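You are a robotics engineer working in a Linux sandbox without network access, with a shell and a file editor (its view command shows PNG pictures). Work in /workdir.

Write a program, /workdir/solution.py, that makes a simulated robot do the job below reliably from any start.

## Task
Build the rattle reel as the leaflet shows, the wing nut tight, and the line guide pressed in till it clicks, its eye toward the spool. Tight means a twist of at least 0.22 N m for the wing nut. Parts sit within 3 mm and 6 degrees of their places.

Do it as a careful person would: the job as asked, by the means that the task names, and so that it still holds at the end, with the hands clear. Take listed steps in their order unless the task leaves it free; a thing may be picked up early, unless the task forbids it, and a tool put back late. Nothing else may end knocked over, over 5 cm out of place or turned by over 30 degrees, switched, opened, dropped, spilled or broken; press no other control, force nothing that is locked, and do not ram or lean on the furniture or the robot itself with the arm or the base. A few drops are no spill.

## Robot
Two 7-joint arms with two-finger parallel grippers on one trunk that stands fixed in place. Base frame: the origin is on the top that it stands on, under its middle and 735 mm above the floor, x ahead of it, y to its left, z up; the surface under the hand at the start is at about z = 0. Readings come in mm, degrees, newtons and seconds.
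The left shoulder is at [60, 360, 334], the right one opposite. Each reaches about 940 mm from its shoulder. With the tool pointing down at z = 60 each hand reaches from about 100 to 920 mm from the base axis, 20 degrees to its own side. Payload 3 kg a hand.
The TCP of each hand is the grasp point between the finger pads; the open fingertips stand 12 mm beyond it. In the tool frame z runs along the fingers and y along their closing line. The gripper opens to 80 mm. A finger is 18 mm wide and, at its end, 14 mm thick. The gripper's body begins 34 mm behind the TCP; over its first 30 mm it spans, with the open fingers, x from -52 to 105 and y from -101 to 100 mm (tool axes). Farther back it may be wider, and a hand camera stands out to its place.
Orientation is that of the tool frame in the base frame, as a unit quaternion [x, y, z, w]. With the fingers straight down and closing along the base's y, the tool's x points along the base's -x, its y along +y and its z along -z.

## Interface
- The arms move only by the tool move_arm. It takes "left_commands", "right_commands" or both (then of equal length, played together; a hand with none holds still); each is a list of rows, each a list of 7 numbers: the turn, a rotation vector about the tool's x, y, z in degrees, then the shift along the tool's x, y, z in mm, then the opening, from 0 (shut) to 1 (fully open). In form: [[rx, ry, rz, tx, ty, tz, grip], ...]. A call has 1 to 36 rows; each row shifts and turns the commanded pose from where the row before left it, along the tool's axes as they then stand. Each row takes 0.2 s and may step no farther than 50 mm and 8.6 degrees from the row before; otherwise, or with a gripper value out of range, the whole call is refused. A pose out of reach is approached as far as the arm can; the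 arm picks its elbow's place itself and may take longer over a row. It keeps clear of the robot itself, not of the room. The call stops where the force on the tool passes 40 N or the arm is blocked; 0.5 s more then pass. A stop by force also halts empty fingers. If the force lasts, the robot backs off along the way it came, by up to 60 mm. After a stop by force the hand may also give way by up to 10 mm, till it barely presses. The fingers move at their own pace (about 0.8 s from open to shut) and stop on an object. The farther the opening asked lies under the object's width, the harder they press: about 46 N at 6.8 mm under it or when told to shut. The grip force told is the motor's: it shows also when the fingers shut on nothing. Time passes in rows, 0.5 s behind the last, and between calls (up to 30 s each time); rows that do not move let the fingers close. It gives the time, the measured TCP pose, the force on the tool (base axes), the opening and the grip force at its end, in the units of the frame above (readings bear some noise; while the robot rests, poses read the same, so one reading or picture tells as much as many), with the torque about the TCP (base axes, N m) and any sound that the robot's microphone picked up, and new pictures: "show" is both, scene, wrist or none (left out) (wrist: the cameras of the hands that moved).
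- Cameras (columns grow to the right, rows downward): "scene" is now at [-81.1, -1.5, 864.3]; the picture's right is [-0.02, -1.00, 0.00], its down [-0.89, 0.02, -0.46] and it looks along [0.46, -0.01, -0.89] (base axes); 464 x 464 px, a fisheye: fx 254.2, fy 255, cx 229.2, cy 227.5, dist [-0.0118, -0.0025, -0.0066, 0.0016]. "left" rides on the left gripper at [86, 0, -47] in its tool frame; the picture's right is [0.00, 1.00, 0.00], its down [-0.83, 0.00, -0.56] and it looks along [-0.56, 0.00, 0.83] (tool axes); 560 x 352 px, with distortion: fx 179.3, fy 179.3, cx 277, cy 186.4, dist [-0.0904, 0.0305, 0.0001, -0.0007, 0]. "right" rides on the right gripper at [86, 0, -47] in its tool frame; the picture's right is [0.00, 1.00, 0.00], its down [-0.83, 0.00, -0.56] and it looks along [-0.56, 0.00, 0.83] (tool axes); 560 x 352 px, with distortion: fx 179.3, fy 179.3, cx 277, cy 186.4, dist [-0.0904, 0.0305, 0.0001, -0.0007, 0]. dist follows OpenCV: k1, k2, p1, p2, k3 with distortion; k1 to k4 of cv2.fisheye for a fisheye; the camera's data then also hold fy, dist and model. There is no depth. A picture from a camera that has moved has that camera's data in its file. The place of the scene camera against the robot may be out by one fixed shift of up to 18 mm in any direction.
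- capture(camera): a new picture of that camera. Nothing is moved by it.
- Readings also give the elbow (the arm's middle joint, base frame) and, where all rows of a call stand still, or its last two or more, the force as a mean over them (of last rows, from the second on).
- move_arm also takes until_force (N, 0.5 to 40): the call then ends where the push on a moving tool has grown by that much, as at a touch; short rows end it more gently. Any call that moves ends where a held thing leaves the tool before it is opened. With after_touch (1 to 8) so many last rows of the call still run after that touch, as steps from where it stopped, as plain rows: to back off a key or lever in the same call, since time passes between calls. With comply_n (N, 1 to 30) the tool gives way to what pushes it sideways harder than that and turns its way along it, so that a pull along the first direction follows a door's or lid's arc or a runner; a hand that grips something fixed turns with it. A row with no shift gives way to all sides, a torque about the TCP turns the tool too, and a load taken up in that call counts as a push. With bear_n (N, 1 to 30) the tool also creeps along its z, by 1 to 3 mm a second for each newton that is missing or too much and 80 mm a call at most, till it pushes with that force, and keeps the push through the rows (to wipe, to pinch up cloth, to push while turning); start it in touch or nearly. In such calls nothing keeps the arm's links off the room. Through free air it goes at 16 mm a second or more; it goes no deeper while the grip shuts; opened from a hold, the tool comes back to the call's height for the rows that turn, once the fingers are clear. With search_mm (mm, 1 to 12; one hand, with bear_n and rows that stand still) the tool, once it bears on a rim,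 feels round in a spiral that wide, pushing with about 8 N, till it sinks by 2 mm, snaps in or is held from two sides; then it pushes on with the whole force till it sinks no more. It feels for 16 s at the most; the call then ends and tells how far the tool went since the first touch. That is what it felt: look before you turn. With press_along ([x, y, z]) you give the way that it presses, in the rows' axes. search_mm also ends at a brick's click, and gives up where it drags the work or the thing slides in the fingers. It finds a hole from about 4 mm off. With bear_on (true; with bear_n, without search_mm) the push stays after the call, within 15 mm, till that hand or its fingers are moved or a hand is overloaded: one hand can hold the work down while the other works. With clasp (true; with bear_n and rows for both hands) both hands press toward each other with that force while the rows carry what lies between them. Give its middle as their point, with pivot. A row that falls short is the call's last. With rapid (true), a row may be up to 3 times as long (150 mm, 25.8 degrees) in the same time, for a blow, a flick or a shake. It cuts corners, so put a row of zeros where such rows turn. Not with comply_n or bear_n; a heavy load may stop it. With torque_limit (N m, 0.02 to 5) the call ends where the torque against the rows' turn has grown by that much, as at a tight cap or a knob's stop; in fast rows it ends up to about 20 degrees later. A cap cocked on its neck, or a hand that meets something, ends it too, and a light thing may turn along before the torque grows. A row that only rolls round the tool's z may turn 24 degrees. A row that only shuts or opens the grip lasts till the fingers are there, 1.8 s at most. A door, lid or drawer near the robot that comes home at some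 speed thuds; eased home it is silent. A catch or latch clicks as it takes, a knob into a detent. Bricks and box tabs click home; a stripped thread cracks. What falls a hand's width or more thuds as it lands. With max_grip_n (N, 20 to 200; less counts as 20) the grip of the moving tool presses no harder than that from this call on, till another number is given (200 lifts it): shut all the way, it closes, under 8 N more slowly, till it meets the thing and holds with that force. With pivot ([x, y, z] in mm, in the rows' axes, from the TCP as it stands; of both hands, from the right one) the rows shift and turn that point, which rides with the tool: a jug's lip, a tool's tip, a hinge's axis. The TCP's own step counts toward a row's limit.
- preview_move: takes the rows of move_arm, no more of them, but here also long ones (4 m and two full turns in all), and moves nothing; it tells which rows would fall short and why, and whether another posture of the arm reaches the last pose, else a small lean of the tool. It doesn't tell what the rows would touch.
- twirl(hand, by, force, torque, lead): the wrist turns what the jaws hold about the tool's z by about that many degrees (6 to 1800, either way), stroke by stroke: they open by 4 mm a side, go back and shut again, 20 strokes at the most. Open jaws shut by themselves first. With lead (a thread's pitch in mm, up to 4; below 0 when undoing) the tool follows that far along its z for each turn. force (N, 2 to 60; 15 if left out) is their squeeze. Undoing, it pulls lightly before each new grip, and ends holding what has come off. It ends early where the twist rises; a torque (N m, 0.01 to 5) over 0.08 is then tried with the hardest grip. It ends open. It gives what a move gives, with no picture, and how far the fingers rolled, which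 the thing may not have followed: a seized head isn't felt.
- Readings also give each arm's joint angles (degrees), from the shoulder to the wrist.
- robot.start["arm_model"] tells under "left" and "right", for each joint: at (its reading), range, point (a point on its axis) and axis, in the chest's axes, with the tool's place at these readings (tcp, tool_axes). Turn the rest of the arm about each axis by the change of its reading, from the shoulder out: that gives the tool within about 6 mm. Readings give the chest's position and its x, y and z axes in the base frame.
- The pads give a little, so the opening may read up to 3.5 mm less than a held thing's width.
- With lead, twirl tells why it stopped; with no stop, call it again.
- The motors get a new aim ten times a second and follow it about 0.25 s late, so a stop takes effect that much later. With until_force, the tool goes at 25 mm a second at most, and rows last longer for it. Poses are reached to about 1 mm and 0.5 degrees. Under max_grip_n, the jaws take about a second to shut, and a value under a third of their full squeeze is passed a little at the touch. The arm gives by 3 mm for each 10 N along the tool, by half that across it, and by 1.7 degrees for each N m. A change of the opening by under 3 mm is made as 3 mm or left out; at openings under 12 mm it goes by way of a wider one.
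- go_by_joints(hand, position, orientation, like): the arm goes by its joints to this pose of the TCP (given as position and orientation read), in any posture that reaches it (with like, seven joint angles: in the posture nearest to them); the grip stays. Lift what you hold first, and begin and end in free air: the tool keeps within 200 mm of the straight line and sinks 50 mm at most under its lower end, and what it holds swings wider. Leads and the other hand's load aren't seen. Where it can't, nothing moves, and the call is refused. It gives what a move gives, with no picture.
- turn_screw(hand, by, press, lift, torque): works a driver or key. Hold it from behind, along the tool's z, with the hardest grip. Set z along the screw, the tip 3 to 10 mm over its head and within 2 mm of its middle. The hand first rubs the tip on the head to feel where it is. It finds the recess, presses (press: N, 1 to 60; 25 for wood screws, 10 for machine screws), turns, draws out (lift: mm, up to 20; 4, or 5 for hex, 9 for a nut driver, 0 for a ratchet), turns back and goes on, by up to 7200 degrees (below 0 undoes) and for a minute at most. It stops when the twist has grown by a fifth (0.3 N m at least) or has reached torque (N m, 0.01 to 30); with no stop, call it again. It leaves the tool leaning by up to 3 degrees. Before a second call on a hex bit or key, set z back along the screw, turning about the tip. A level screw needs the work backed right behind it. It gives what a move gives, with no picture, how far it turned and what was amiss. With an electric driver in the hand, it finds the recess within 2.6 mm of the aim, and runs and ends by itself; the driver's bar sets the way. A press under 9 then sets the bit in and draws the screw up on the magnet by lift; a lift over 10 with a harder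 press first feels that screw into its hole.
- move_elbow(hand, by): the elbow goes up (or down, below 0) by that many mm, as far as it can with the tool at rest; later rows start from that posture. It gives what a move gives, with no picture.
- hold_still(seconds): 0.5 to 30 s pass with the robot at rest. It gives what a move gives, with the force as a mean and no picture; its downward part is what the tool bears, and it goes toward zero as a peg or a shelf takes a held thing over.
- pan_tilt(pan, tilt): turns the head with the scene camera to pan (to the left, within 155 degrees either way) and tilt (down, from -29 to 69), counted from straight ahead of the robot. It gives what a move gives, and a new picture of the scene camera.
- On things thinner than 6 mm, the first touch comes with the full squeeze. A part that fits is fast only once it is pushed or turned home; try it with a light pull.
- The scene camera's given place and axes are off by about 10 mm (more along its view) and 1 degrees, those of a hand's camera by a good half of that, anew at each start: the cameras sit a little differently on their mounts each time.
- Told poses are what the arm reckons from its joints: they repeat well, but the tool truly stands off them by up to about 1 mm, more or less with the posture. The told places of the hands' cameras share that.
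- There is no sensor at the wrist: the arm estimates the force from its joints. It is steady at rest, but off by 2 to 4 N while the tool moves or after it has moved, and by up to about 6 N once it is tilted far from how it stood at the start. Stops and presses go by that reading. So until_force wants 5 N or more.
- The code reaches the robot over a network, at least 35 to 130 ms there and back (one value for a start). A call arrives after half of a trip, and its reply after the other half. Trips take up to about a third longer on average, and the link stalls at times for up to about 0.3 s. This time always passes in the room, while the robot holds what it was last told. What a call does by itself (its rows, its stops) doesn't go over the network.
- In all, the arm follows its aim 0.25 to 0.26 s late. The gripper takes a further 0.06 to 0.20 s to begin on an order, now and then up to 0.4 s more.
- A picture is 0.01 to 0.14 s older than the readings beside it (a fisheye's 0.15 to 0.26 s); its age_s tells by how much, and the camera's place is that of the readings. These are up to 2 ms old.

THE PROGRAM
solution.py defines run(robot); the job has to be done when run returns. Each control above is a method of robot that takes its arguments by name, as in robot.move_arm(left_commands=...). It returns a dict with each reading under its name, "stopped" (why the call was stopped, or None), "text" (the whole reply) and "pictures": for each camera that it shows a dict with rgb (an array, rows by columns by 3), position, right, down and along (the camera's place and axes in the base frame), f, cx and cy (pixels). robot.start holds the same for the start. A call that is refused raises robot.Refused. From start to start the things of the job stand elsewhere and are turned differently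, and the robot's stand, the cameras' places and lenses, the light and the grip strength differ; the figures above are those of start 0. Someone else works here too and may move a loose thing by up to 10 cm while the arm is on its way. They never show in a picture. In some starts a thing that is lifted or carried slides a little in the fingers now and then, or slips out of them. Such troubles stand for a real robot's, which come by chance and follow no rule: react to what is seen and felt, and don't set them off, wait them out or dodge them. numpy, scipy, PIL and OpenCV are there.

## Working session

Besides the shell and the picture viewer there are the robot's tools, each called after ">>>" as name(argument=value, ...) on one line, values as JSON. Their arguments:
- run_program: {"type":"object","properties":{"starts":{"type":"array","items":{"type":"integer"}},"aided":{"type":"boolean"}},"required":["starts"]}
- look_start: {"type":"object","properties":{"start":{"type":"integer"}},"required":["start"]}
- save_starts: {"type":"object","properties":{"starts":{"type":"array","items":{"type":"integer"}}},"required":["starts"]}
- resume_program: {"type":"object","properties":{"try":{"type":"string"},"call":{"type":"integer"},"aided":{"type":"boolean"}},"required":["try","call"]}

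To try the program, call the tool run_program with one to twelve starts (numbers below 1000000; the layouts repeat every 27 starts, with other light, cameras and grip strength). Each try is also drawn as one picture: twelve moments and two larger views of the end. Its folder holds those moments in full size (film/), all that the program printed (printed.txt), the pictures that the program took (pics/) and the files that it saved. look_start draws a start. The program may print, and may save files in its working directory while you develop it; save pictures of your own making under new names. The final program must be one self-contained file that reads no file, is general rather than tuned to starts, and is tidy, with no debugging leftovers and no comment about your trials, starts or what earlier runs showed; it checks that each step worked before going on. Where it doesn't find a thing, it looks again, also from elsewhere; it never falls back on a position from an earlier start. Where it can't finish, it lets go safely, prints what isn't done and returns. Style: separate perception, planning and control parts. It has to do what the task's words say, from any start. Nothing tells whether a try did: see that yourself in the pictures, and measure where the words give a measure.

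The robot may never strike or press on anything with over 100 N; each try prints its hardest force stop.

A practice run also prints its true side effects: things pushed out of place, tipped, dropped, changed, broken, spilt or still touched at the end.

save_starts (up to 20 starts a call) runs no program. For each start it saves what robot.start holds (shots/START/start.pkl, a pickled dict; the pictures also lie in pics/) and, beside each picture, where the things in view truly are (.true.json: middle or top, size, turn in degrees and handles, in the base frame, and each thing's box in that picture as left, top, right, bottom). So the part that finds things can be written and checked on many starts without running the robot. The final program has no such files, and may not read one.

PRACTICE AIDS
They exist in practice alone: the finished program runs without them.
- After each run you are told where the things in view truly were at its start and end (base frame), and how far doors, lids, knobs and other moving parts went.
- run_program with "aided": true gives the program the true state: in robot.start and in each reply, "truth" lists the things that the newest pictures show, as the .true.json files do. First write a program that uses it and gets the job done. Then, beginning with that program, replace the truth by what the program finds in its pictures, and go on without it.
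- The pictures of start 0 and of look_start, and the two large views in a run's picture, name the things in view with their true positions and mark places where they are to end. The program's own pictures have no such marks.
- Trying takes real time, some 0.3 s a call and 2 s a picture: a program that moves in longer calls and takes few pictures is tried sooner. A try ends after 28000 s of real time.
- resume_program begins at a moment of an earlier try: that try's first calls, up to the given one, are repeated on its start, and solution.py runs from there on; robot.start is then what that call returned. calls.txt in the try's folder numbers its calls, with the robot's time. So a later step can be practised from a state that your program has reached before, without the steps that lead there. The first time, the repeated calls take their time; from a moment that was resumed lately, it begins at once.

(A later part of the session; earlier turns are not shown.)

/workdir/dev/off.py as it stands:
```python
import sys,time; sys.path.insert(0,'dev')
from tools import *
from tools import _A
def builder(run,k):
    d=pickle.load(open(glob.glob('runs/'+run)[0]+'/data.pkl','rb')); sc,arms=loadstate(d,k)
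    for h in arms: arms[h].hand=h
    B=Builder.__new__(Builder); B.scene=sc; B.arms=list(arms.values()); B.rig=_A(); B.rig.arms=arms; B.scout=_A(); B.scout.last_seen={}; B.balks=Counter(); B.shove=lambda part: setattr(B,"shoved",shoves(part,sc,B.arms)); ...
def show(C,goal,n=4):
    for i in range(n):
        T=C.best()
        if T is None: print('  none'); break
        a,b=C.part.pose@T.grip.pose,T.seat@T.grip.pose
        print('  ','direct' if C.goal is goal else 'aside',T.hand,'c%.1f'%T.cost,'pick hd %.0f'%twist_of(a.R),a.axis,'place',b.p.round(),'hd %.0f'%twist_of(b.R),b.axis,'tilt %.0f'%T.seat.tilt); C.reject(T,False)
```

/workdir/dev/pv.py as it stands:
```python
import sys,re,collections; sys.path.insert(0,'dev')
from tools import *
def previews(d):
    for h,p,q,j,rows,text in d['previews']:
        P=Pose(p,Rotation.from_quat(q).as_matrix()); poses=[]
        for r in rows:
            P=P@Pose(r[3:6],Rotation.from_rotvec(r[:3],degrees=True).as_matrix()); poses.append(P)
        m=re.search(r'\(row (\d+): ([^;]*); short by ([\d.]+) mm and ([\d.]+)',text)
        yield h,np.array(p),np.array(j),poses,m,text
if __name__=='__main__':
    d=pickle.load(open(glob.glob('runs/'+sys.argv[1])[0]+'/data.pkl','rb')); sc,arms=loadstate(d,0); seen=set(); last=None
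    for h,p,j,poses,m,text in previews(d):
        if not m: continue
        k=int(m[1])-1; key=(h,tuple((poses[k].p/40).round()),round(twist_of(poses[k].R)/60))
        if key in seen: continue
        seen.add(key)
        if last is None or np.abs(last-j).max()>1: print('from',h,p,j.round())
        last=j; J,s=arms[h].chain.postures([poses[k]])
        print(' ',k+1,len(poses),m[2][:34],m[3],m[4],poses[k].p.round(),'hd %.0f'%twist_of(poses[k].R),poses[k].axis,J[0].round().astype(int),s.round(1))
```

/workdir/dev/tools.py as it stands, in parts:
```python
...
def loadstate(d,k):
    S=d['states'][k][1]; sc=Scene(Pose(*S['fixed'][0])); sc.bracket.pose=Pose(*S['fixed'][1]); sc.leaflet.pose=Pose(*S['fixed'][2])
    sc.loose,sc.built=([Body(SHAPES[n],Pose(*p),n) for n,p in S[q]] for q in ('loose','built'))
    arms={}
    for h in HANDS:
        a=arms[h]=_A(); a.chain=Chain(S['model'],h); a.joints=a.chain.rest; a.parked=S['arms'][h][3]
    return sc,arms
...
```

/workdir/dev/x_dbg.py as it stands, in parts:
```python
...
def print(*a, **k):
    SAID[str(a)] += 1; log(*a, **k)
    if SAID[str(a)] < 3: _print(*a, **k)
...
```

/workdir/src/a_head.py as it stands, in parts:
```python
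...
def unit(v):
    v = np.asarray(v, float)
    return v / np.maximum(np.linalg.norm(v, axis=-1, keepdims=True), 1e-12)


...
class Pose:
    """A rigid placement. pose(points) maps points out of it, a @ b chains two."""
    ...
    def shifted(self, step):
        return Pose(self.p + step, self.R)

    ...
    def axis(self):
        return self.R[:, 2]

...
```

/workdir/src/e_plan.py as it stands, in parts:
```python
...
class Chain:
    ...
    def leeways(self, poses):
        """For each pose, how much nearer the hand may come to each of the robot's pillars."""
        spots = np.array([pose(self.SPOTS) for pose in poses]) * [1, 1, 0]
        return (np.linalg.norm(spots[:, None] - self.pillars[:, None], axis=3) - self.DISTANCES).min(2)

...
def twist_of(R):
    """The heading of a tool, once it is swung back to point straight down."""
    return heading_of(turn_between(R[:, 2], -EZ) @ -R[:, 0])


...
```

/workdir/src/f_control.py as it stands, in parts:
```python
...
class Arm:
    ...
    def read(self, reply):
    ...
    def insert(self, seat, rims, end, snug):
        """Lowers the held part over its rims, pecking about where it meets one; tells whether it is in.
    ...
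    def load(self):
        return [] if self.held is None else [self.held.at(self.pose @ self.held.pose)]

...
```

```bash
cd /workdir; sed -n 300,580p src/e_plan.py
```

```text
    if part.name == "spacer" and part.pose.tilt > 45 and ledge > ground:
        tops = [part.middle + turn(part.pose.axis, a) @ (r * EZ) for r, a in ((6.5, 0), (8, 45), (8, -45))]
        pinches += [(part.pose.local(top), 12, 2, 0.7, ledge) for top in tops]
    skews = SKEWS.get(part.name, ()) if part.pose.tilt > 45 or part.name in PERIODS else ()
    return [(*pinch, skew) for pinch in pinches for skew in (0, *skews) if not skew or pinch[1] > 8]


def rough_grips(part, scene):
    """Grips of a part as it lies, as deep as the ground lets the fingers go: enough to shift it or stand it up."""
    grips = []
    for spot, width, closing, dearness, ground, skew in pinches_of(part, scene):
        across, pinch, slant = part.pose.R[:, closing], part.pose(spot), 0.1 * abs(skew)
        shut = np.ptp(part.pose(part.shape.corners) @ turn(EZ, skew) @ across) if skew else width
        hand = np.vstack([finger_points(width + slant + ROOM_TO_TAKE, round(min(shut, width + 12)) + 5), palm_points()])
        # A lying shaft touches the pads along a line, so that their corners are enough to hold it.
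        firm, deepest = (9.5, 10.3) if part.shape.middle[2] > 20 and closing < 2 else (6.5, 9.7)
        sides = (0,) if skew and width > 30 else (0, 3, -3, 4.5, -4.5, 6, -6)
        for way, lean, side in itertools.product((90, -90), ROUGH_LEANS, sides):
            R = tool_down(heading_of(across) + way + skew, lean)
            below = pinch[2] - ground - 1.0 - (9 * abs(R[2, 0]) + side * R[2, 0])
            depth = max(FINGERTIP + below / R[2, 2], 4.0)
            tool = Pose(pinch - R @ [side, 0, depth], R)
            far_end = part.name in RODS and part.pose.tilt > 45 and R[:, 2] @ (pinch - part.middle) > 1
            if abs(across[2]) < 0.4 and depth < deepest and not far_end and part.distance(tool(hand)).min() > 1.0:
                cost = 2 + dearness + abs(lean) / 40 + 2 * slant + (side / 5) ** 2 + max(depth - firm, 0) ** 2 / 1.5
                grips.append(Grip(part.pose.inverse() @ tool, np.array(spot, float), width + slant, cost))
    return grips


def room_cost(relief, tool, fingers, fall, fall_cost):
    """What it costs to have the hand so near to things, and how far it is best raised for that."""
    if tool.axis[2] > -0.38 or abs(tool.R[2, 1]) > 0.45:
        return np.inf, 0.0
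    rise = np.maximum(relief.rise(tool(fingers))[:3, None] + 0.9, relief.rise(tool(palm_points()))[1:] + 0.5).clip(0)
    cost = np.where(rise <= fall, np.add.outer([2.5, 0.3, 0.0], [1.0, 0.25, 0.0]) + fall_cost * rise, np.inf)
    return cost.min() + 4 * abs(tool.R[2, 1]), rise.ravel()[cost.argmin()]


def efforts(grips, frames, arms, relief, room, fall=0.0, fall_cost=0.0):
    """For each grip on a part in each frame: the tool's axes, each arm's cost, and the fall."""
    tools = [frame @ grip.pose for grip in grips for frame in frames]
    axes = np.array([tool.R.ravel() for tool in tools])
    widths = np.repeat([grip.width for grip in grips], len(frames))

    def groups(*columns):
        return np.unique(np.rint(np.c_[columns] + 0.123), axis=0, return_index=True, return_inverse=True)[1:]

    firsts, group = groups(20 * axes, [3 * tool.p for tool in tools], widths)
    near, falls = np.array([room_cost(relief, tools[k], finger_points(widths[k] + room, widths[k]), fall, fall_cost)
                            for k in firsts])[group.ravel()].T
    costs, usable = np.tile(near, (len(arms), 1)), np.flatnonzero(np.isfinite(near))
    if len(usable):
        leeways = arms[0].chain.leeways([tools[k] for k in usable]).min(1).clip(-6, 14)
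        firsts, group = groups(20 * axes[usable], [frames[k % len(frames)].p for k in usable], leeways / 1.5)
        poses = [tools[k].shifted(height * EZ) for height in (0, 90) for k in usable[firsts]]
        for cost, arm in zip(costs, arms):
            joints, strain = arm.chain.postures(poses)
            ease = (2 * strain + np.abs(joints[:, 6] - arm.joints[6]) / 500).reshape(2, -1).max(0)
            cost[usable] += (ease + arm.chain.link_cost(joints[:len(firsts)], relief))[group.ravel()]
    shape = (len(grips), len(frames))
    return axes.reshape(*shape, 9), costs.reshape(-1, *shape), falls.reshape(shape)


class Choices:
    """The ways to take a part to a goal, ranked by the room for the hand and the ease of the arm."""

    def __init__(self, part, goal, scene, arms, grips, most=None, held=False):
        """most limits the grips that are tried at the goal; held says that the part is in the hand already."""
        self.part, self.goal, self.arms = part, goal, arms
        relief = Relief(scene.solids(without=part))
        self.pick_axes, picks, _ = efforts(grips, [part.pose], arms, relief, ROOM_TO_TAKE)
        picks = picks[:, :, 0] + np.add.outer([0.6 * arm.parked for arm in arms], [grip.cost for grip in grips])
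        picks = np.zeros_like(picks) if held else picks
        kept = np.argsort(picks.min(0))[:max((picks.min(0) < TOO_HARD).sum(), 1)]
        if most:
            kinds = np.c_[8 * self.pick_axes[kept, 0], [grips[k].width / 10 for k in kept]]
            firsts = np.unique(np.rint(kinds), axis=0, return_index=True)[1]
            kept = kept[np.sort(firsts)][:most]
        self.grips, self.picks, self.pick_axes = [grips[k] for k in kept], picks[:, kept], self.pick_axes[kept, 0]
        self.place_axes, self.places, self.falls = efforts(self.grips, goal.seats, arms, relief, ROOM_TO_LEAVE,
                                                           goal.fall, goal.fall_cost)
        self.places += goal.costs

    def best(self):
        total = self.picks[:, :, None] + self.places
        a, g, s = np.unravel_index(total.argmin(), total.shape)
        if total[a, g, s] < TOO_HARD:
            return Transfer(self.arms[a].hand, self.grips[g], self.goal.seats[s], self.falls[g, s], total[a, g, s])
        return None

    def reject(self, transfer, placing):
        """Rules out the pick or the placing of this transfer, and makes those like it dearer."""
        frame, axes, costs = ((transfer.seat, self.place_axes, self.places) if placing else
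                              (self.part.pose, self.pick_axes, self.picks))
        gaps = np.degrees(np.linalg.norm(axes - (frame.R @ transfer.grip.pose.R).ravel(), axis=-1)) / np.sqrt(2)
        costs[[arm.hand for arm in self.arms].index(transfer.hand)] += np.where(gaps < 3, np.inf, 3 * np.exp(-(gaps / 40) ** 2))

    def avoid(self, seat):
        """Makes this seat, and those like it, dearer."""
        for k, other in enumerate(self.goal.seats):
            gap = np.linalg.norm(other.p - seat.p) / 40 + np.linalg.norm(other.R - seat.R)
            self.places[:, :, k] += np.inf if other is seat else 2 * np.exp(-gap ** 2)


def crowding(spot, relief):
    """What it costs that things stand round the spot."""
    return max(relief.rise(spot + 110 * ROUND_ABOUT)[0] - 35, 0) / 60


def free_spots(part, scene, arms, count):
    """Level places on the board with room round them, within easy reach of both arms."""
    relief = Relief(scene.solids(without=part))
    spots = scene.board.pose(grid(120, 10, (2 * EX, EY)))
    spots[:, 2] = scene.ground(spots)
    foot = np.hypot(*part.shape.corners[:, :2].T).max()
    base, room = (0.5 * foot, foot + 2) if foot > 30 else (foot + 5, part.shape.radius + 12)
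    spots = np.array([spot for spot in spots
                      if np.linalg.norm(spot - part.middle) > 40 and spot[2] < BOARD_TOP + 3
                      and np.linalg.norm((spot - scene.axle)[:2]) > SPOOL_ROOM
                      and np.ptp(scene.ground(spot + base * ROUND_ABOUT)) < 1
                      and relief.rise(spot + room * ROUND_ABOUT)[2] < 1]).reshape(-1, 3)
    if not len(spots):
        return []
    costs = np.array([crowding(spot, relief) for spot in spots])
    for other in scene.loose:
        costs += 0.5 * (other is not part) * (np.linalg.norm(spots - other.middle, axis=1) < 55 + other.shape.radius)
    for arm in arms:
        poses = [Pose(spot + 70 * EZ, tool_down(heading_of(spot - arm.chain.shoulder))) for spot in spots]
        costs += np.minimum(arm.chain.postures(poses)[1], 3)
    chosen = []
    for spot in spots[np.argsort(costs)]:
        if len(chosen) < count and all(np.linalg.norm(spot - other) > 55 for other in chosen):
            chosen.append(spot)
    return chosen


def goal_aside(part, scene, arms, may_lie=True, held=False):
    """Places to put a part down for a new grip: on its foot, or tipped so little that it drops onto it."""
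    stances, fall = [(np.eye(3), 0.0)], 3.0
    if part.pose.tilt > 45 and part.name in LYING:
        stances += [(LYING[part.name], 11.0)] * may_lie + [(turn(EX, 180), 0.0)] * (part.name in RODS)
        if part.shape.middle[2] < 12:
            stances, fall = stances + [(turn(EX, tilt), (tilt / 26) ** 3) for tilt in (12, 26, 36)], 36.0
    if held:
        stances, fall = stances + [(part.pose.R, 12.0)], 36.0
    spots = free_spots(part, scene, arms, 8)
    stances = [(turn(EZ, yaw) @ R, cost) for R, cost in stances for yaw in range(0, 360, 30)]
    return Goal([resting(part.shape, spot, R) for spot in spots for R, _ in stances],
                [0.15 * k + cost for k in range(len(spots)) for _, cost in stances], fall, fall_cost=0.1)


def landed(part, seat):
    """The pose in which a part comes to rest that is let go in this seat."""
    return seat if 45 < seat.tilt < 135 else upright([*seat.p[:2], part.at(seat).lowest], seat.yaw)


def relief_with_spool(part, scene):
    """What stands round the part once the spool is on the axle."""
    spool = Body(Shape().solid_cylinder(DISC_RADIUS, 0, AXLE_TOP), Pose(scene.axle))
    return Relief([spool, *(body for body in scene.solids(without=part) if body.name != "red half")])


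def trouble_to_take(part, scene, arms):
    """What it will cost to take the part for fitting from where it lies, once the spool stands on the axle."""
    grips = fitting_grips(part.name)
    costs = efforts(grips, [part.pose], arms, relief_with_spool(part, scene), ROOM_TO_TAKE)[1][:, :, 0]
    return np.inf if part.pose.tilt > 45 else (costs + [grip.cost for grip in grips]).min()


def detour(part, scene, arms, will_do, moves=2, limit=TOO_HARD):
    """Choices that put the part aside, by any grip, to where it will do after so many moves at most; or None."""
    goal, start = goal_aside(part, scene, arms, may_lie=moves > 1), part.pose
    grips = fitting_grips(part.name) + rough_grips(part, scene)
    choices = Choices(part, goal, scene, arms, grips, most=40) if goal.seats else None
    for _ in range(12):
        transfer = choices and choices.best()
        if not transfer or transfer.cost > limit:
            break
        part.pose = landed(part, transfer.seat)
        onward = will_do() or part.pose.tilt > 45 and detour(part, scene, arms, will_do, moves - 1)
        part.pose = start
        if onward:
            return choices
        choices.avoid(transfer.seat)
    return None


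def plan(part, goal, scene, arms, roundabout, balked):
    """Choices that take the part to the goal, or else aside to where it can be taken from; or None.

    balked says that the arms couldn't follow the direct way, which then comes last.
    """
    def direct():
        return Choices(part, goal, scene, arms, fitting_grips(part.name))

    choices, aside = direct(), None
    best = choices.best()
    cost = best.cost if best and not balked else np.inf
    if roundabout and cost >= EASY_ENOUGH:
        aside = detour(part, scene, arms, lambda: direct().best(), limit=min(cost - 2, TOO_HARD))
    return aside or (choices if best and (roundabout or not balked) else None)


def openness(spot, relief, chain):
    """The share of headings in which an upright hand has room at this spot."""
    tools = [Pose(spot + 15 * EZ, tool_down(heading)) for heading in range(0, 360, 20)]
    hand = np.vstack([palm_points(), finger_points(34, 0)])[::5]
    return np.mean((chain.leeways(tools).min(1) > 0) & (relief.rise(np.array([tool(hand) for tool in tools]), 1) < 0))


def shove_ends(part, scene, chain):
    """Steps over the ground that would take the part into the open without setting it rolling, each with a cost.

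    A short step is enough to topple a spacer that stands on its rim.
    """
    around, later = Relief(scene.solids(without=part)), relief_with_spool(part, scene)
    floor, ends = np.array([*part.middle[:2], part.lowest]), []
    rolling = np.cross(part.pose.axis, EZ) * (part.name in ("spacer", *RODS))
    lengths = (50, 90, 140) + (24,) * (part.name == "spacer" and part.pose.tilt > 45)
    for heading, length in itertools.product(range(0, 360, 15), lengths):
        step = length * toward(heading)
        if around.rise(floor + 2 * EZ + np.linspace(8, length + 10, 30)[:, None] * toward(heading), 1) < 0:
            falls = scene.ground(floor + step + 25 * ROUND_ABOUT).min() < floor[2] - 5
            cost = 12 * (1 - openness(floor + step, later, chain)) + 30 * abs(rolling @ toward(heading))
            ends.append((cost + length / 60 + 3 * falls, step))
    return sorted(ends, key=lambda item: item[0])


def shoves(part, scene, arms):
    """Arms, openings, and poses from and to which a finger pushes the part into the open; the best first."""
    around, alone = Relief(scene.solids(without=part)), Relief([part])
    floor, reach = np.array([*part.middle[:2], part.lowest]), 0.55 * (part.highest - part.lowest)
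    backs, found = np.arange(12, 45, 3), []
    pushers = [(0.0, 0.0), *((FULL_OPENING, side * (FULL_OPENING / 2 + 7)) for side in (1, -1))]
    for gain, step in shove_ends(part, scene, arms[0].chain):
        way = unit(step)
        for (opening, aside), twist, lean in itertools.product(pushers, range(0, 360, 30), LEANS[:9]):
            R, fingers = tool_down(heading_of(way) + twist, lean), finger_points(opening, opening)
            tool = Pose(floor + EZ - R @ [0, aside, FINGERTIP] + 9 * abs(R[2, 0]) * EZ, R)
            if around.rise(tool(palm_points()), 1) > reach or arms[0].chain.leeways([tool]).min() < -3:
                continue
            back = backs[np.argmax(alone.rise(tool(fingers) - backs[:, None, None] * way, 1) < 0)] * way
            path = np.linspace(0, step, 14)[:, None] - back
            lift = max(around.rise(tool(fingers) + path, 0).max() + 0.9, around.rise(tool(palm_points()) + path, 1).max() + 0.5, 0)
            start = tool.shifted(lift * EZ - back)
            if lift < reach and alone.rise(start(fingers), 1) < 0:
                cost = gain + abs(lean) / 30 + 1.5 * (twist % 90 > 0) + 0.5 * (opening > 0) + 3 * lift / reach
                found.append((cost, opening, start, start.shifted(step)))
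        if len(found) > 400:
            break
    ranked = []
    for arm in arms if found else ():
        ways = [Pose(p, start.R) for *_, start, end in found for p in np.linspace(start.p, end.p, 4)]
        joints, strain = arm.chain.postures(ways)
        ease = (2 * strain + arm.chain.link_cost(joints, around)).reshape(-1, 4).max(1)
        ranked += [(cost + extra, arm, *push) for (cost, *push), extra in zip(found, ease) if extra < TOO_HARD]
    return [item[1:] for item in sorted(ranked, key=lambda item: item[0])]


def screwing_poses(nut, arms):
    """Arms and poses of their tools square on the nut, the easiest first."""
    hold = HOLDS["wing nut"]
    poses = [Pose(nut.pose.p + (hold.height + hold.depth) * EZ, tool_down(nut.pose.yaw + side)) for side in (0, 180)]
    ranked = [(strain + abs(joints[6] - arm.chain.limits[:, 6].mean() - 40 * arm.chain.roll_sense) / 50, arm, pose)
              for arm in arms for pose, joints, strain in zip(poses, *arm.chain.postures(poses))]
    return [(arm, pose) for cost, arm, pose in sorted(ranked, key=lambda item: item[0]) if cost < TOO_HARD]


def viewpoints(place, arms, relief, heights=(70, 130), leans=(-35, -15, 10), ahead=0):
    """Arms and poses of their tools for a look at the place, the easiest first."""
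    poses = [Pose(place + height * EZ + ahead * toward(heading), tool_down(heading, lean))
             for height in heights for heading in range(0, 360, 30) for lean in leans]
    poses = [pose for pose in poses
             if max(relief.rise(pose(points), -1) for points in (palm_points(), finger_points(40, 40))) < -8]
    ranked = [(2 * strain + 0.5 * arm.parked + pose.p[2] / 200 + abs(joints[6] - arm.joints[6]) / 400, arm, pose)
              for arm in arms if poses for pose, joints, strain in zip(poses, *arm.chain.postures(poses))]
    return [(arm, pose) for cost, arm, pose in sorted(ranked, key=lambda item: item[0]) if cost < 5]
```

```bash
cd /workdir; sed -n 112,150p runs/064_start310/calls.txt | cut -c1-200; python3 dev/pv.py 064_start310 | head -40 | cut -c1-330
```

```text
112 225.8 s move_arm
113 226.6 s move_arm
114 228.4 s move_arm
115 229.6 s move_arm
116 231.4 s move_arm
117 232.2 s move_arm
118 241.3 s preview_move
119 245.3 s move_arm
120 246.1 s move_arm
121 246.2 s preview_move
122 247.0 s move_arm
123 247.4 s preview_move
124 248.2 s move_arm
125 249.0 s move_arm
126 250.1 s move_arm
127 250.4 s preview_move
128 250.5 s preview_move
129 250.7 s preview_move
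130 250.8 s preview_move
131 251.0 s preview_move
132 251.1 s preview_move
133 251.3 s preview_move
134 251.4 s preview_move
135 251.6 s preview_move
136 251.7 s preview_move
137 251.9 s preview_move
138 252.0 s preview_move
139 252.2 s preview_move
140 252.3 s preview_move
141 252.4 s preview_move
142 252.6 s preview_move
143 252.7 s preview_move
144 252.9 s preview_move
145 253.1 s preview_move
146 253.2 s preview_move
147 253.4 s preview_move
148 253.5 s preview_move
149 253.7 s preview_move
150 254.0 s preview_move
from left [  83.3 -157.4   87.8] [ 94.  22.  -5. 127. -10.  39. -13.]
  1 6 the arm would meet the other arm 14.0 0.0 [  83. -157.  102.] hd -111 [ 0.15  0.15 -0.98] [ 89  21   0 127 -13  41 -12] [0.]
  1 12 the arm would meet the other arm 79.0 0.0 [  83. -157.  167.] hd -111 [ 0.15  0.15 -0.98] [ 90  13   0 127 -11  50 -14] [0.]
  1 3 the arm would meet the other arm 120.0 0.0 [  83. -157.  208.] hd -111 [ 0.15  0.15 -0.98] [ 90   9   0 125 -10  55 -15] [0.]
```

```bash
cd /workdir; cat dev/pv.py; cat dev/rec.py | head -80; cut -c1-900 runs/064_start310/log.txt | grep -A1 "REACH"; ls runs/064_start310 runs/064_start310/film
```

```text
import sys,re,collections; sys.path.insert(0,'dev')
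from tools import *
def previews(d):
    for h,p,q,j,rows,text in d['previews']:
        P=Pose(p,Rotation.from_quat(q).as_matrix()); poses=[]
        for r in rows:
            P=P@Pose(r[3:6],Rotation.from_rotvec(r[:3],degrees=True).as_matrix()); poses.append(P)
        m=re.search(r'\(row (\d+): ([^;]*); short by ([\d.]+) mm and ([\d.]+)',text)
        yield h,np.array(p),np.array(j),poses,m,text
if __name__=='__main__':
    d=pickle.load(open(glob.glob('runs/'+sys.argv[1])[0]+'/data.pkl','rb')); sc,arms=loadstate(d,0); seen=set(); last=None
    for h,p,j,poses,m,text in previews(d):
        if not m: continue
        k=int(m[1])-1; key=(h,tuple((poses[k].p/40).round()),round(twist_of(poses[k].R)/60))
        if key in seen: continue
        seen.add(key)
        if last is None or np.abs(last-j).max()>1: print('from',h,p,j.round())
        last=j; J,s=arms[h].chain.postures([poses[k]])
        print(' ',k+1,len(poses),m[2][:34],m[3],m[4],poses[k].p.round(),'hd %.0f'%twist_of(poses[k].R),poses[k].axis,J[0].round().astype(int),s.round(1))


# ---- development recorder
import pickle, time as _time
NAMES = {"spool spacer": "spacer", "spool bushing": "bushing", "red spool half": "red half", "cream spool half": "cream half", "reel bell": "bell", "spool rung": "rung", "drag washer": "washer", "wing nut": "wing nut", "line guide": "guide"}
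class Rec:
    def __init__(s, robot):
        s._r = robot; s.start = robot.start; s.Refused = robot.Refused; s.n = 0; s.truth = robot.start.get("truth"); s.last = robot.start; s.spent = {}; s.previews = []; s.short = 0
    def __getattr__(s, name):
        f = getattr(s._r, name)
        def call(*a, **k):
            t = _time.time(); r = f(*a, **k); s.n += 1
            key = name + ('+pic' if r.get('pictures') else ''); c = s.spent.setdefault(key, [0, 0.]); c[0] += 1; c[1] += _time.time() - t
            if r.get("truth"): s.truth = r["truth"]
            if name == 'preview_move':
                h = list(k)[0][:-9]; s.previews.append((h, s.last[h + '_position'], s.last[h + '_orientation'], s.last[h + '_joint angles'], list(k.values())[0], r['text'])); s.short += 'fall short' in r['text']
            elif 'time' in r:
                s.last = r
                odd = [l for l in r['text'].split('\n') if l and not l.startswith(('left', 'right', 'time', 'chest', 'head', 'stopped in', 'stops so far', 'hardest'))]
                if odd: log('  ODD', s.n, odd, [q for q in r if not q.startswith(('left', 'right', 'time', 'chest', 'head', 'stopped', 'text', 'truth', 'pictures'))])
                if 'out of reach' in r['text']: print('  REACH', s.n, r['text'][:200].replace('\n', ' | '))
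            return r
        return call
def pack(view, **k):
    return dict(jpg=cv2.imencode('.png', view.rgb)[1], focal=view.focal, centre=view.centre, dist=view.dist, tool=(view.tool.p, view.tool.R), opening=view.opening, **k)
  REACH 124 time: 248.2 | left_position: [83.2, -156.8, 83.7] | left_orientation: [0.821, 0.561, 0.104, -0.021] | left_wrist_force: [-0.2, 1.7, 1.5] | left_wrist_torque: [-0.23, 0.04, 0.12] | left_width: 36.5 | left_grasp_fo
  STOP 124 [  82.2 -157.1   83.5] reach
  REACH 125 time: 249.0 | left_position: [82.9, -157.0, 84.0] | left_orientation: [0.821, 0.561, 0.104, -0.02] | left_wrist_force: [0.0, 1.6, 1.5] | left_wrist_torque: [-0.23, 0.09, 0.13] | left_width: 36.5 | left_grasp_forc
  missed left 14.4 22 [4.5 0.  6. ] [ 0.   0.  38.5] [ 0.1  0.1 -1. ]
runs/064_start310:
calls.txt
data.pkl
film
film.png
log.txt
pics
printed.txt
solution.py

runs/064_start310/film:
00_0s.png
01_18s.png
02_34s.png
03_52s.png
04_96s.png
05_118s.png
06_133s.png
07_177s.png
08_213s.png
09_254s.png
10_302s.png
11_346s.png
```

```bash
cd /workdir; cat > dev/t.py <<'E'
from off import *
from pv import previews
d=pickle.load(open('runs/064_start310/data.pkl','rb'))
P=list(previews(d))
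print(len(P))
seen=0
for i,(h,p,j,poses,m,text) in enumerate(P):
    if abs(p[0]-83)<30 and abs(p[1]+157)<30:
        seen+=1
        if seen<12 or seen%25==0: print(i,h,p,j,len(poses),[q.p.round() for q in poses[:3]],text[:330].replace('\n',' | '))
E
python3 -c "import sys,os;sys.path.insert(0,'dev');exec(open('dev/t.py').read())"; grep -n "" runs/064_start310/calls.txt | awk '{print $4}' | uniq -c | tail -22
```

```text
284
28 left [  84.7 -155.6   89.5] [104.3  22.7 -14.9 127.8  -4.4  38.8 -17.5] 11 [array([  85., -156.,   55.]), array([  85., -156.,  152.]), array([ 115., -164.,  156.])] every row is in reach
29 left [  84.6 -155.5   89.6] [104.3  22.7 -14.9 127.8  -4.4  38.8 -17.5] 1 [array([  84., -155.,   55.])] every row is in reach
30 left [  83.3 -157.4   87.8] [ 94.5  22.5  -5.3 127.2 -10.4  39.4 -13.2] 6 [array([  83., -157.,  102.]), array([  85., -154.,  111.]), array([  87., -151.,  121.])] left hand would fall short: row 1 (row 1: the arm would meet the other arm; short by 14.0 mm and 0.0 degrees; another posture of the arm reaches the last pose)
31 left [  83.3 -157.4   87.8] [ 94.5  22.5  -5.3 127.2 -10.4  39.4 -13.2] 15 [array([  83., -157.,  102.]), array([ 123., -159.,  104.]), array([ 162., -161.,  107.])] left hand would fall short: row 1 (row 1: the arm would meet the other arm; short by 14.0 mm and 0.0 degrees; another posture of the arm reaches the last pose)
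32 left [  83.3 -157.4   87.8] [ 94.5  22.5  -5.3 127.2 -10.4  39.4 -13.2] 14 [array([  83., -157.,  102.]), array([ 123., -166.,  103.]), array([ 162., -183.,  105.])] left hand would fall short: row 1 (row 1: the arm would meet the other arm; short by 14.0 mm and 0.0 degrees; another posture of the arm reaches the last pose)
33 left [  83.3 -157.4   87.8] [ 94.5  22.5  -5.3 127.2 -10.4  39.4 -13.2] 15 [array([  83., -157.,  102.]), array([ 109., -125.,  103.]), array([134., -93., 104.])] left hand would fall short: row 1 (row 1: the arm would meet the other arm; short by 14.0 mm and 0.0 degrees; another posture of the arm reaches the last pose)
34 left [  83.3 -157.4   87.8] [ 94.5  22.5  -5.3 127.2 -10.4  39.4 -13.2] 5 [array([  83., -157.,  102.]), array([  86., -152.,  116.]), array([  89., -148.,  130.])] left hand would fall short: row 1, 2, 3, 5 (row 1: the arm would meet the other arm; short by 14.0 mm and 0.0 degrees; another posture of the arm reaches the last pose)
35 left [  83.3 -157.4   87.8] [ 94.5  22.5  -5.3 127.2 -10.4  39.4 -13.2] 15 [array([  83., -157.,  102.]), array([ 123., -159.,  104.]), array([ 162., -161.,  107.])] left hand would fall short: row 1, 13 (row 1: the arm would meet the other arm; short by 14.0 mm and 0.0 degrees; another posture of the arm reaches the last pose)
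36 left [  83.3 -157.4   87.8] [ 94.5  22.5  -5.3 127.2 -10.4  39.4 -13.2] 14 [array([  83., -157.,  102.]), array([ 123., -166.,  103.]), array([ 162., -183.,  105.])] left hand would fall short: row 1, 12, 13 (row 1: the arm would meet the other arm; short by 14.0 mm and 0.0 degrees; another posture of the arm reaches the last pose)
37 left [  83.3 -157.4   87.8] [ 94.5  22.5  -5.3 127.2 -10.4  39.4 -13.2] 15 [array([  83., -157.,  102.]), array([ 109., -125.,  103.]), array([134., -93., 104.])] left hand would fall short: row 1, 13, 14 (row 1: the arm would meet the other arm; short by 14.0 mm and 0.0 degrees; another posture of the arm reaches the last pose)
38 left [  83.3 -157.4   87.8] [ 94.5  22.5  -5.3 127.2 -10.4  39.4 -13.2] 6 [array([  83., -157.,  102.]), array([  85., -153.,  111.]), array([  88., -148.,  121.])] left hand would fall short: row 1 (row 1: the arm would meet the other arm; short by 14.0 mm and 0.0 degrees; another posture of the arm reaches the last pose)
52 left [  83.3 -157.4   87.8] [ 94.5  22.5  -5.3 127.2 -10.4  39.4 -13.2] 14 [array([  83., -157.,  102.]), array([ 123., -166.,  103.]), array([ 162., -183.,  105.])] left hand would fall short: row 1 (row 1: the arm would meet the other arm; short by 14.0 mm and 0.0 degrees; another posture of the arm reaches the last pose)
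77 left [  83.3 -157.4   87.8] [ 94.5  22.5  -5.3 127.2 -10.4  39.4 -13.2] 11 [array([  83., -157.,  102.]), array([  84., -157.,  104.]), array([  84., -156.,  106.])] left hand would fall short: row 1, 4 (row 1: the arm would meet the other arm; short by 14.0 mm and 0.0 degrees; another posture of the arm reaches the last pose)
102 left [  83.3 -157.4   87.8] [ 94.5  22.5  -5.3 127.2 -10.4  39.4 -13.2] 11 [array([  83., -157.,  102.]), array([ 117., -159.,  109.]), array([ 151., -160.,  116.])] left hand would fall short: row 1 (row 1: the arm would meet the other arm; short by 14.0 mm and 0.0 degrees; another posture of the arm reaches the last pose)
127 left [  83.3 -157.4   87.8] [ 94.5  22.5  -5.3 127.2 -10.4  39.4 -13.2] 15 [array([  83., -157.,  102.]), array([ 109., -125.,  105.]), array([135., -93., 107.])] left hand would fall short: row 1 (row 1: the arm would meet the other arm; short by 14.0 mm and 0.0 degrees; another posture of the arm reaches the last pose)
152 left [  83.3 -157.4   87.8] [ 94.5  22.5  -5.3 127.2 -10.4  39.4 -13.2] 16 [array([  83., -157.,  102.]), array([  84., -157.,  106.]), array([  84., -157.,  110.])] left hand would fall short: row 1 (row 1: the arm would meet the other arm; short by 14.0 mm and 0.0 degrees; another posture of the arm reaches the last pose)
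177 left [  83.3 -157.4   87.8] [ 94.5  22.5  -5.3 127.2 -10.4  39.4 -13.2] 3 [array([  83., -157.,  148.]), array([  55., -186.,  148.]), array([  55., -186.,  300.])] left hand would fall short: row 1, 2, 3 (row 1: the arm would meet the other arm; short by 60.0 mm and 0.0 degrees; no clear posture reaches the last pose from here; it does with the tool turned by [-14.0, 6.0, -1.0] degrees about the base axes)
204 left [  82.5 -155.9   80.4] [ 81.4  23.9   7.8 126.2 -18.6  41.2  -7.1] 10 [array([  82., -156.,  140.]), array([  92., -142.,  140.]), array([ 101., -127.,  139.])] left hand would fall short: row 1 (row 1: the arm would meet the other arm; short by 59.0 mm and 0.0 degrees; another posture of the arm reaches the last pose)
229 left [  82.5 -155.9   80.4] [ 81.4  23.9   7.8 126.2 -18.6  41.2  -7.1] 14 [array([  82., -156.,  140.]), array([ 122., -158.,  140.]), array([ 162., -159.,  140.])] left hand would fall short: row 1 (row 1: the arm would meet the other arm; short by 59.0 mm and 0.0 degrees; another posture of the arm reaches the last pose)
254 left [  82.5 -155.9   80.4] [ 81.4  23.9   7.8 126.2 -18.6  41.2  -7.1] 14 [array([  82., -156.,  140.]), array([ 123., -163.,  140.]), array([ 162., -180.,  140.])] left hand would fall short: row 1 (row 1: the arm would meet the other arm; short by 59.0 mm and 0.0 degrees; another posture of the arm reaches the last pose)
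279 left [  82.5 -155.9   80.4] [ 81.4  23.9   7.8 126.2 -18.6  41.2  -7.1] 14 [array([  82., -156.,  140.]), array([ 108., -124.,  140.]), array([133., -91., 140.])] left hand would fall short: row 1 (row 1: the arm would meet the other arm; short by 59.0 mm and 0.0 degrees; another posture of the arm reaches the last pose)
      1 move_arm
      1 preview_move
      3 move_arm
    159 preview_move
      1 move_arm
      2 go_by_joints
      1 preview_move
      3 move_arm
      1 preview_move
      2 move_arm
      1 go_by_joints
      1 preview_move
      3 move_arm
      1 preview_move
      3 move_arm
      1 preview_move
      2 move_arm
      1 preview_move
      1 move_arm
      1 preview_move
      4 move_arm
     88 preview_move
```

View /workdir/runs/064_start310/film/11_346s.png

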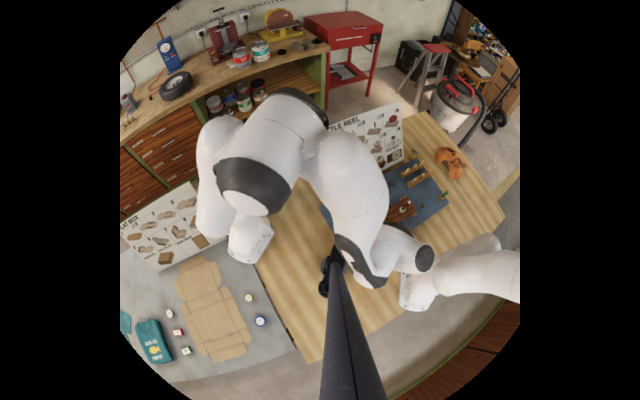

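```bash
cd /workdir; cat > dev/t.py <<'E'
from off import *
from pv import previews
import re
rows=[];ok=[]
for f in sorted(glob.glob('runs/0[56]*/data.pkl')):
    if int(f[5:8])<55: continue
    try: d=pickle.load(open(f,'rb'))
    except Exception as e: continue
    if not d.get('previews') or len(d['previews'][0])!=6: continue
    try: sc,arms=loadstate(d,0)
    except Exception as e: continue
    ch=arms['left'].chain; seen=set()
    for h,p,j,poses,m,text in previews(d):
        if h!='left': continue
        other=ch.pillars[1][:2]
        def D(P): return [round(float(np.linalg.norm(P([0,0,-k])[:2]-other))) for k in (169,230,290)]
        if m and 'other arm' in m[2]:
            k=int(m[1])-1
            prev=poses[k-1] if k else Pose(p,poses[0].R)
            P=poses[k].shifted(-float(m[3])*unit(poses[k].p-prev.p+1e-9))
            key=(tuple((P.p/30).round()),round(twist_of(P.R)/30))
            if key in seen: continue
            seen.add(key)
            rows.append((f[5:17],P.p.round(),round(twist_of(P.R)),P.axis.round(2),D(P),ch.leeways([P]).round()[0][1]))
        elif not m:
            for P in poses:
                if D(P)[2]<200: ok.append((D(P)[2],f[5:17],P.p.round(),round(twist_of(P.R)),P.axis.round(2),D(P),ch.leeways([P]).round()[0][1]))
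for r in rows[:60]: print(*r)
print()
ok.sort(key=lambda r:r[0]); seen=set()
for r in ok:
    key=(r[1],tuple((r[2]/60).round()))
    if key in seen: continue
    seen.add(key)
    if len(seen)<30: print(*r)
E
python3 -c "import sys,os;sys.path.insert(0,'dev');exec(open('dev/t.py').read())"
```

```text
057_start222 [ 180. -261.  142.] 90 [-0.   -0.57 -0.82] [230, 260, 291] 7.0
057_start222 [ 181. -260.  131.] 90 [-0.   -0.57 -0.82] [231, 262, 293] 8.0
057_start230 [ 173. -262.   83.] -136 [-0.13 -0.12 -0.98] [179, 189, 200] -4.0
057_start232 [  85. -167.   95.] -123 [ 0.14  0.13 -0.98] [172, 164, 158] 21.0
057_start235 [ 85. -83. 114.] -90 [ 0.    0.57 -0.82] [182, 147, 114] 31.0
057_start235 [ 102. -105.  114.] -90 [ 0.    0.57 -0.82] [164, 130, 98] 13.0
057_start241 [ 286. -235.   97.] -127 [ 0.53  0.7  -0.47] [136, 110, 107] -15.0
058_start222 [ 177. -254.   99.] -113 [-0.07 -0.16 -0.99] [185, 195, 204] 4.0
058_start222 [ 172. -264.   99.] -113 [-0.07 -0.16 -0.98] [174, 184, 194] -6.0
058_start249 [ 172. -266.   99.] -109 [-0.06 -0.16 -0.98] [172, 182, 191] -8.0
059_start242 [ 277. -450.  166.] 120 [ 0.29 -0.5  -0.82] [169, 153, 145] 18.0
059_start242 [ 277. -450.  132.] 120 [ 0.13 -0.23 -0.97] [202, 191, 181] 45.0
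059_start242 [ 285. -408.  205.] 127 [ 0.28 -0.48 -0.83] [182, 174, 172] 22.0
059_start242 [ 284. -403.  210.] 127 [ 0.27 -0.47 -0.84] [182, 175, 173] 20.0
059_start242 [ 294. -437.  202.] 127 [ 0.27 -0.47 -0.84] [189, 175, 167] 38.0
059_start242 [ 280. -432.  197.] 120 [ 0.13 -0.23 -0.97] [202, 192, 183] 38.0
059_start242 [  -4. -141.  130.] -45 [-0.29  0.38 -0.88] [155, 131, 110] 4.0
059_start242 [   7. -107.  156.] -55 [-0.26  0.46 -0.85] [176, 149, 123] 25.0
059_start242 [  24. -115.  131.] -56 [-0.27  0.47 -0.84] [166, 140, 117] 15.0
059_start242 [-29. -77. 164.] -60 [-0.28  0.5  -0.82] [203, 170, 138] 52.0
059_start242 [  57. -151.  131.] -76 [ 0.    0.21 -0.98] [174, 161, 149] 23.0
059_start242 [  27. -138.  130.] -45 [-0.09  0.27 -0.96] [178, 161, 144] 27.0
059_start242 [  81. -127.  131.] -70 [ 0.    0.42 -0.91] [164, 138, 114] 13.0
059_start242 [  95. -128.  131.] -76 [ 0.    0.47 -0.89] [158, 130, 104] 7.0
059_start242 [ 23. -65. 164.] -90 [ 0.    0.58 -0.82] [201, 166, 133] 50.0
059_start242 [  53. -157.  130.] -60 [ 0.1   0.18 -0.98] [174, 164, 155] 23.0
059_start242 [ 129. -134.  131.] -91 [ 0.19  0.33 -0.92] [173, 151, 129] 22.0
059_start242 [ 142. -157.  135.] -129 [ 0.4   0.23 -0.89] [164, 149, 139] 13.0
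059_start242 [  -6. -140.  176.] -45 [-0.29  0.38 -0.88] [156, 131, 110] 5.0
059_start242 [  -4. -105.  184.] -55 [-0.26  0.46 -0.85] [179, 150, 124] 28.0
059_start242 [  17. -114.  184.] -56 [-0.27  0.47 -0.84] [167, 140, 115] 16.0
059_start242 [  20. -139.  172.] -45 [-0.09  0.27 -0.96] [177, 160, 143] 26.0
059_start242 [  73. -127.  180.] -70 [ 0.    0.42 -0.91] [163, 137, 112] 12.0
059_start242 [  86. -127.  181.] -76 [ 0.    0.47 -0.89] [156, 129, 101] 5.0
059_start242 [  81. -134.  228.] -108 [ 0.22  0.38 -0.9 ] [163, 142, 123] 12.0
059_start242 [ 111. -172.  234.] -160 [ 0.44 -0.   -0.9 ] [190, 195, 204] -10.0
059_start242 [  82. -164.  227.] -160 [ 0.2  -0.   -0.98] [197, 198, 200] -6.0
059_start242 [  42. -146.  227.] -1 [-0.19 -0.   -0.98] [215, 216, 218] 3.0
059_start242 [ 277. -451.  164.] 120 [ 0.28 -0.5  -0.82] [169, 154, 145] 18.0
059_start242 [ 280. -433.  141.] 120 [ 0.13 -0.23 -0.97] [201, 192, 183] 38.0
059_start242 [ 287. -404.  208.] 128 [ 0.28 -0.48 -0.83] [184, 176, 175] 22.0
059_start242 [ -14. -132.  130.] -39 [-0.3   0.33 -0.9 ] [174, 152, 133] 23.0
059_start242 [   6. -173.  130.] -54 [-0.07  0.07 -0.99] [180, 174, 169] 27.0
059_start242 [  29. -145.  130.] -40 [-0.1   0.23 -0.97] [178, 163, 149] 24.0
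059_start242 [ 139. -158.  134.] -128 [ 0.4   0.23 -0.89] [163, 149, 140] 12.0
059_start242 [ -17. -132.  177.] -39 [-0.3   0.33 -0.9 ] [174, 152, 133] 23.0
059_start242 [  -7. -106.  184.] -54 [-0.26  0.45 -0.85] [180, 151, 124] 29.0
059_start242 [   5. -174.  175.] -54 [-0.07  0.07 -0.99] [179, 174, 169] 27.0
059_start242 [  84. -128.  180.] -75 [-0.    0.46 -0.89] [156, 129, 102] 5.0
059_start242 [  91. -148.  226.] 127 [-0.    0.12 -0.99] [194, 187, 179] 24.0
059_start242 [  18. -140.  171.] -45 [-0.09  0.27 -0.96] [177, 160, 143] 26.0
059_start249 [ 175. -263.   99.] -157 [-0.24 -0.1  -0.97] [192, 207, 222] 1.0
063_start297 [ 278. -450.  162.] 120 [ 0.29 -0.5  -0.82] [169, 154, 145] 18.0
063_start297 [ 278. -450.  133.] 120 [ 0.13 -0.23 -0.97] [203, 192, 182] 46.0
063_start297 [ 287. -402.  208.] 127 [ 0.28 -0.48 -0.83] [185, 178, 177] 22.0
063_start297 [ 297. -435.  204.] 127 [ 0.27 -0.47 -0.84] [192, 178, 170] 41.0
063_start297 [ 288. -412.  198.] 120 [ 0.29 -0.5  -0.82] [182, 174, 172] 18.0
063_start297 [ 283. -424.  201.] 120 [ 0.13 -0.23 -0.97] [203, 193, 185] 36.0
063_start297 [  -4. -141.  130.] -45 [-0.29  0.38 -0.88] [155, 131, 111] 4.0
063_start297 [  10. -107.  130.] -55 [-0.26  0.45 -0.85] [177, 149, 124] 26.0

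94 063_start304 [ 286. -230.  149.] -150 [ 0.5   0.29 -0.82] [164, 129, 94] 13.0
94 063_start304 [ 286. -230.  171.] -150 [ 0.5   0.29 -0.82] [164, 129, 94] 13.0
95 058_start237 [ 287. -230.  149.] -150 [ 0.5   0.29 -0.82] [165, 130, 95] 14.0
95 058_start237 [ 287. -230.  153.] -150 [ 0.5   0.29 -0.82] [165, 130, 95] 14.0
95 058_start239 [ 286. -230.  149.] -150 [ 0.5   0.29 -0.82] [164, 129, 95] 13.0
95 058_start239 [ 286. -230.  171.] -150 [ 0.5   0.29 -0.82] [164, 129, 95] 13.0
95 063_start300 [ 287. -231.  150.] -150 [ 0.5   0.29 -0.82] [164, 130, 95] 13.0
95 063_start300 [ 287. -231.  172.] -150 [ 0.5   0.29 -0.82] [164, 130, 95] 13.0
95 064_start316 [ 288. -231.  195.] -150 [ 0.5   0.29 -0.82] [164, 129, 95] 13.0
95 064_start319 [ 288. -230.  171.] -150 [ 0.5   0.29 -0.82] [165, 130, 95] 14.0
96 057_start231 [ 287. -229.  149.] -150 [ 0.5   0.29 -0.82] [166, 131, 96] 15.0
96 059_start269 [ 288. -231.  150.] -150 [ 0.5   0.29 -0.82] [166, 131, 96] 15.0
96 059_start269 [ 288. -231.  171.] -150 [ 0.5   0.29 -0.82] [166, 131, 96] 15.0
96 063_start297 [ 288. -230.  148.] -150 [ 0.5   0.29 -0.82] [165, 130, 96] 14.0
96 063_start297 [ 288. -230.  170.] -150 [ 0.5   0.29 -0.82] [165, 130, 96] 14.0
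96 063_start306 [ 288. -230.  147.] -150 [ 0.5   0.29 -0.82] [166, 131, 96] 15.0
96 063_start306 [ 288. -230.  167.] -150 [ 0.5   0.29 -0.82] [165, 130, 96] 14.0
96 064_start319 [ 288. -230.  148.] -150 [ 0.5   0.29 -0.82] [165, 130, 96] 14.0
97 057_start231 [ 288. -230.  171.] -150 [ 0.49  0.29 -0.82] [166, 131, 97] 15.0
97 058_start245 [ 289. -230.  194.] -150 [ 0.5   0.28 -0.82] [167, 132, 97] 16.0
97 060_start222 [ 288. -230.  148.] -150 [ 0.49  0.29 -0.82] [166, 131, 97] 15.0
97 060_start222 [ 288. -230.  171.] -150 [ 0.49  0.29 -0.82] [166, 131, 97] 15.0
117 060_start296 [ 303. -215.  155.] -150 [ 0.5   0.29 -0.82] [187, 152, 117] 36.0
117 060_start296 [ 303. -215.  149.] -150 [ 0.5   0.29 -0.82] [187, 152, 117] 36.0
119 060_start222 [ 358. -379.  161.] 131 [ 0.67 -0.27 -0.69] [186, 149, 119] 35.0
119 060_start222 [ 358. -379.   72.] 131 [ 0.67 -0.27 -0.69] [186, 149, 119] 35.0
119 063_start301 [ 283. -235.   73.] -135 [ 0.36  0.36 -0.86] [174, 146, 119] 23.0
119 063_start301 [ 282. -235.  150.] -135 [ 0.36  0.36 -0.86] [173, 145, 119] 22.0
120 060_start222 [ 358. -380.  115.] 131 [ 0.67 -0.28 -0.69] [187, 151, 120] 36.0
```

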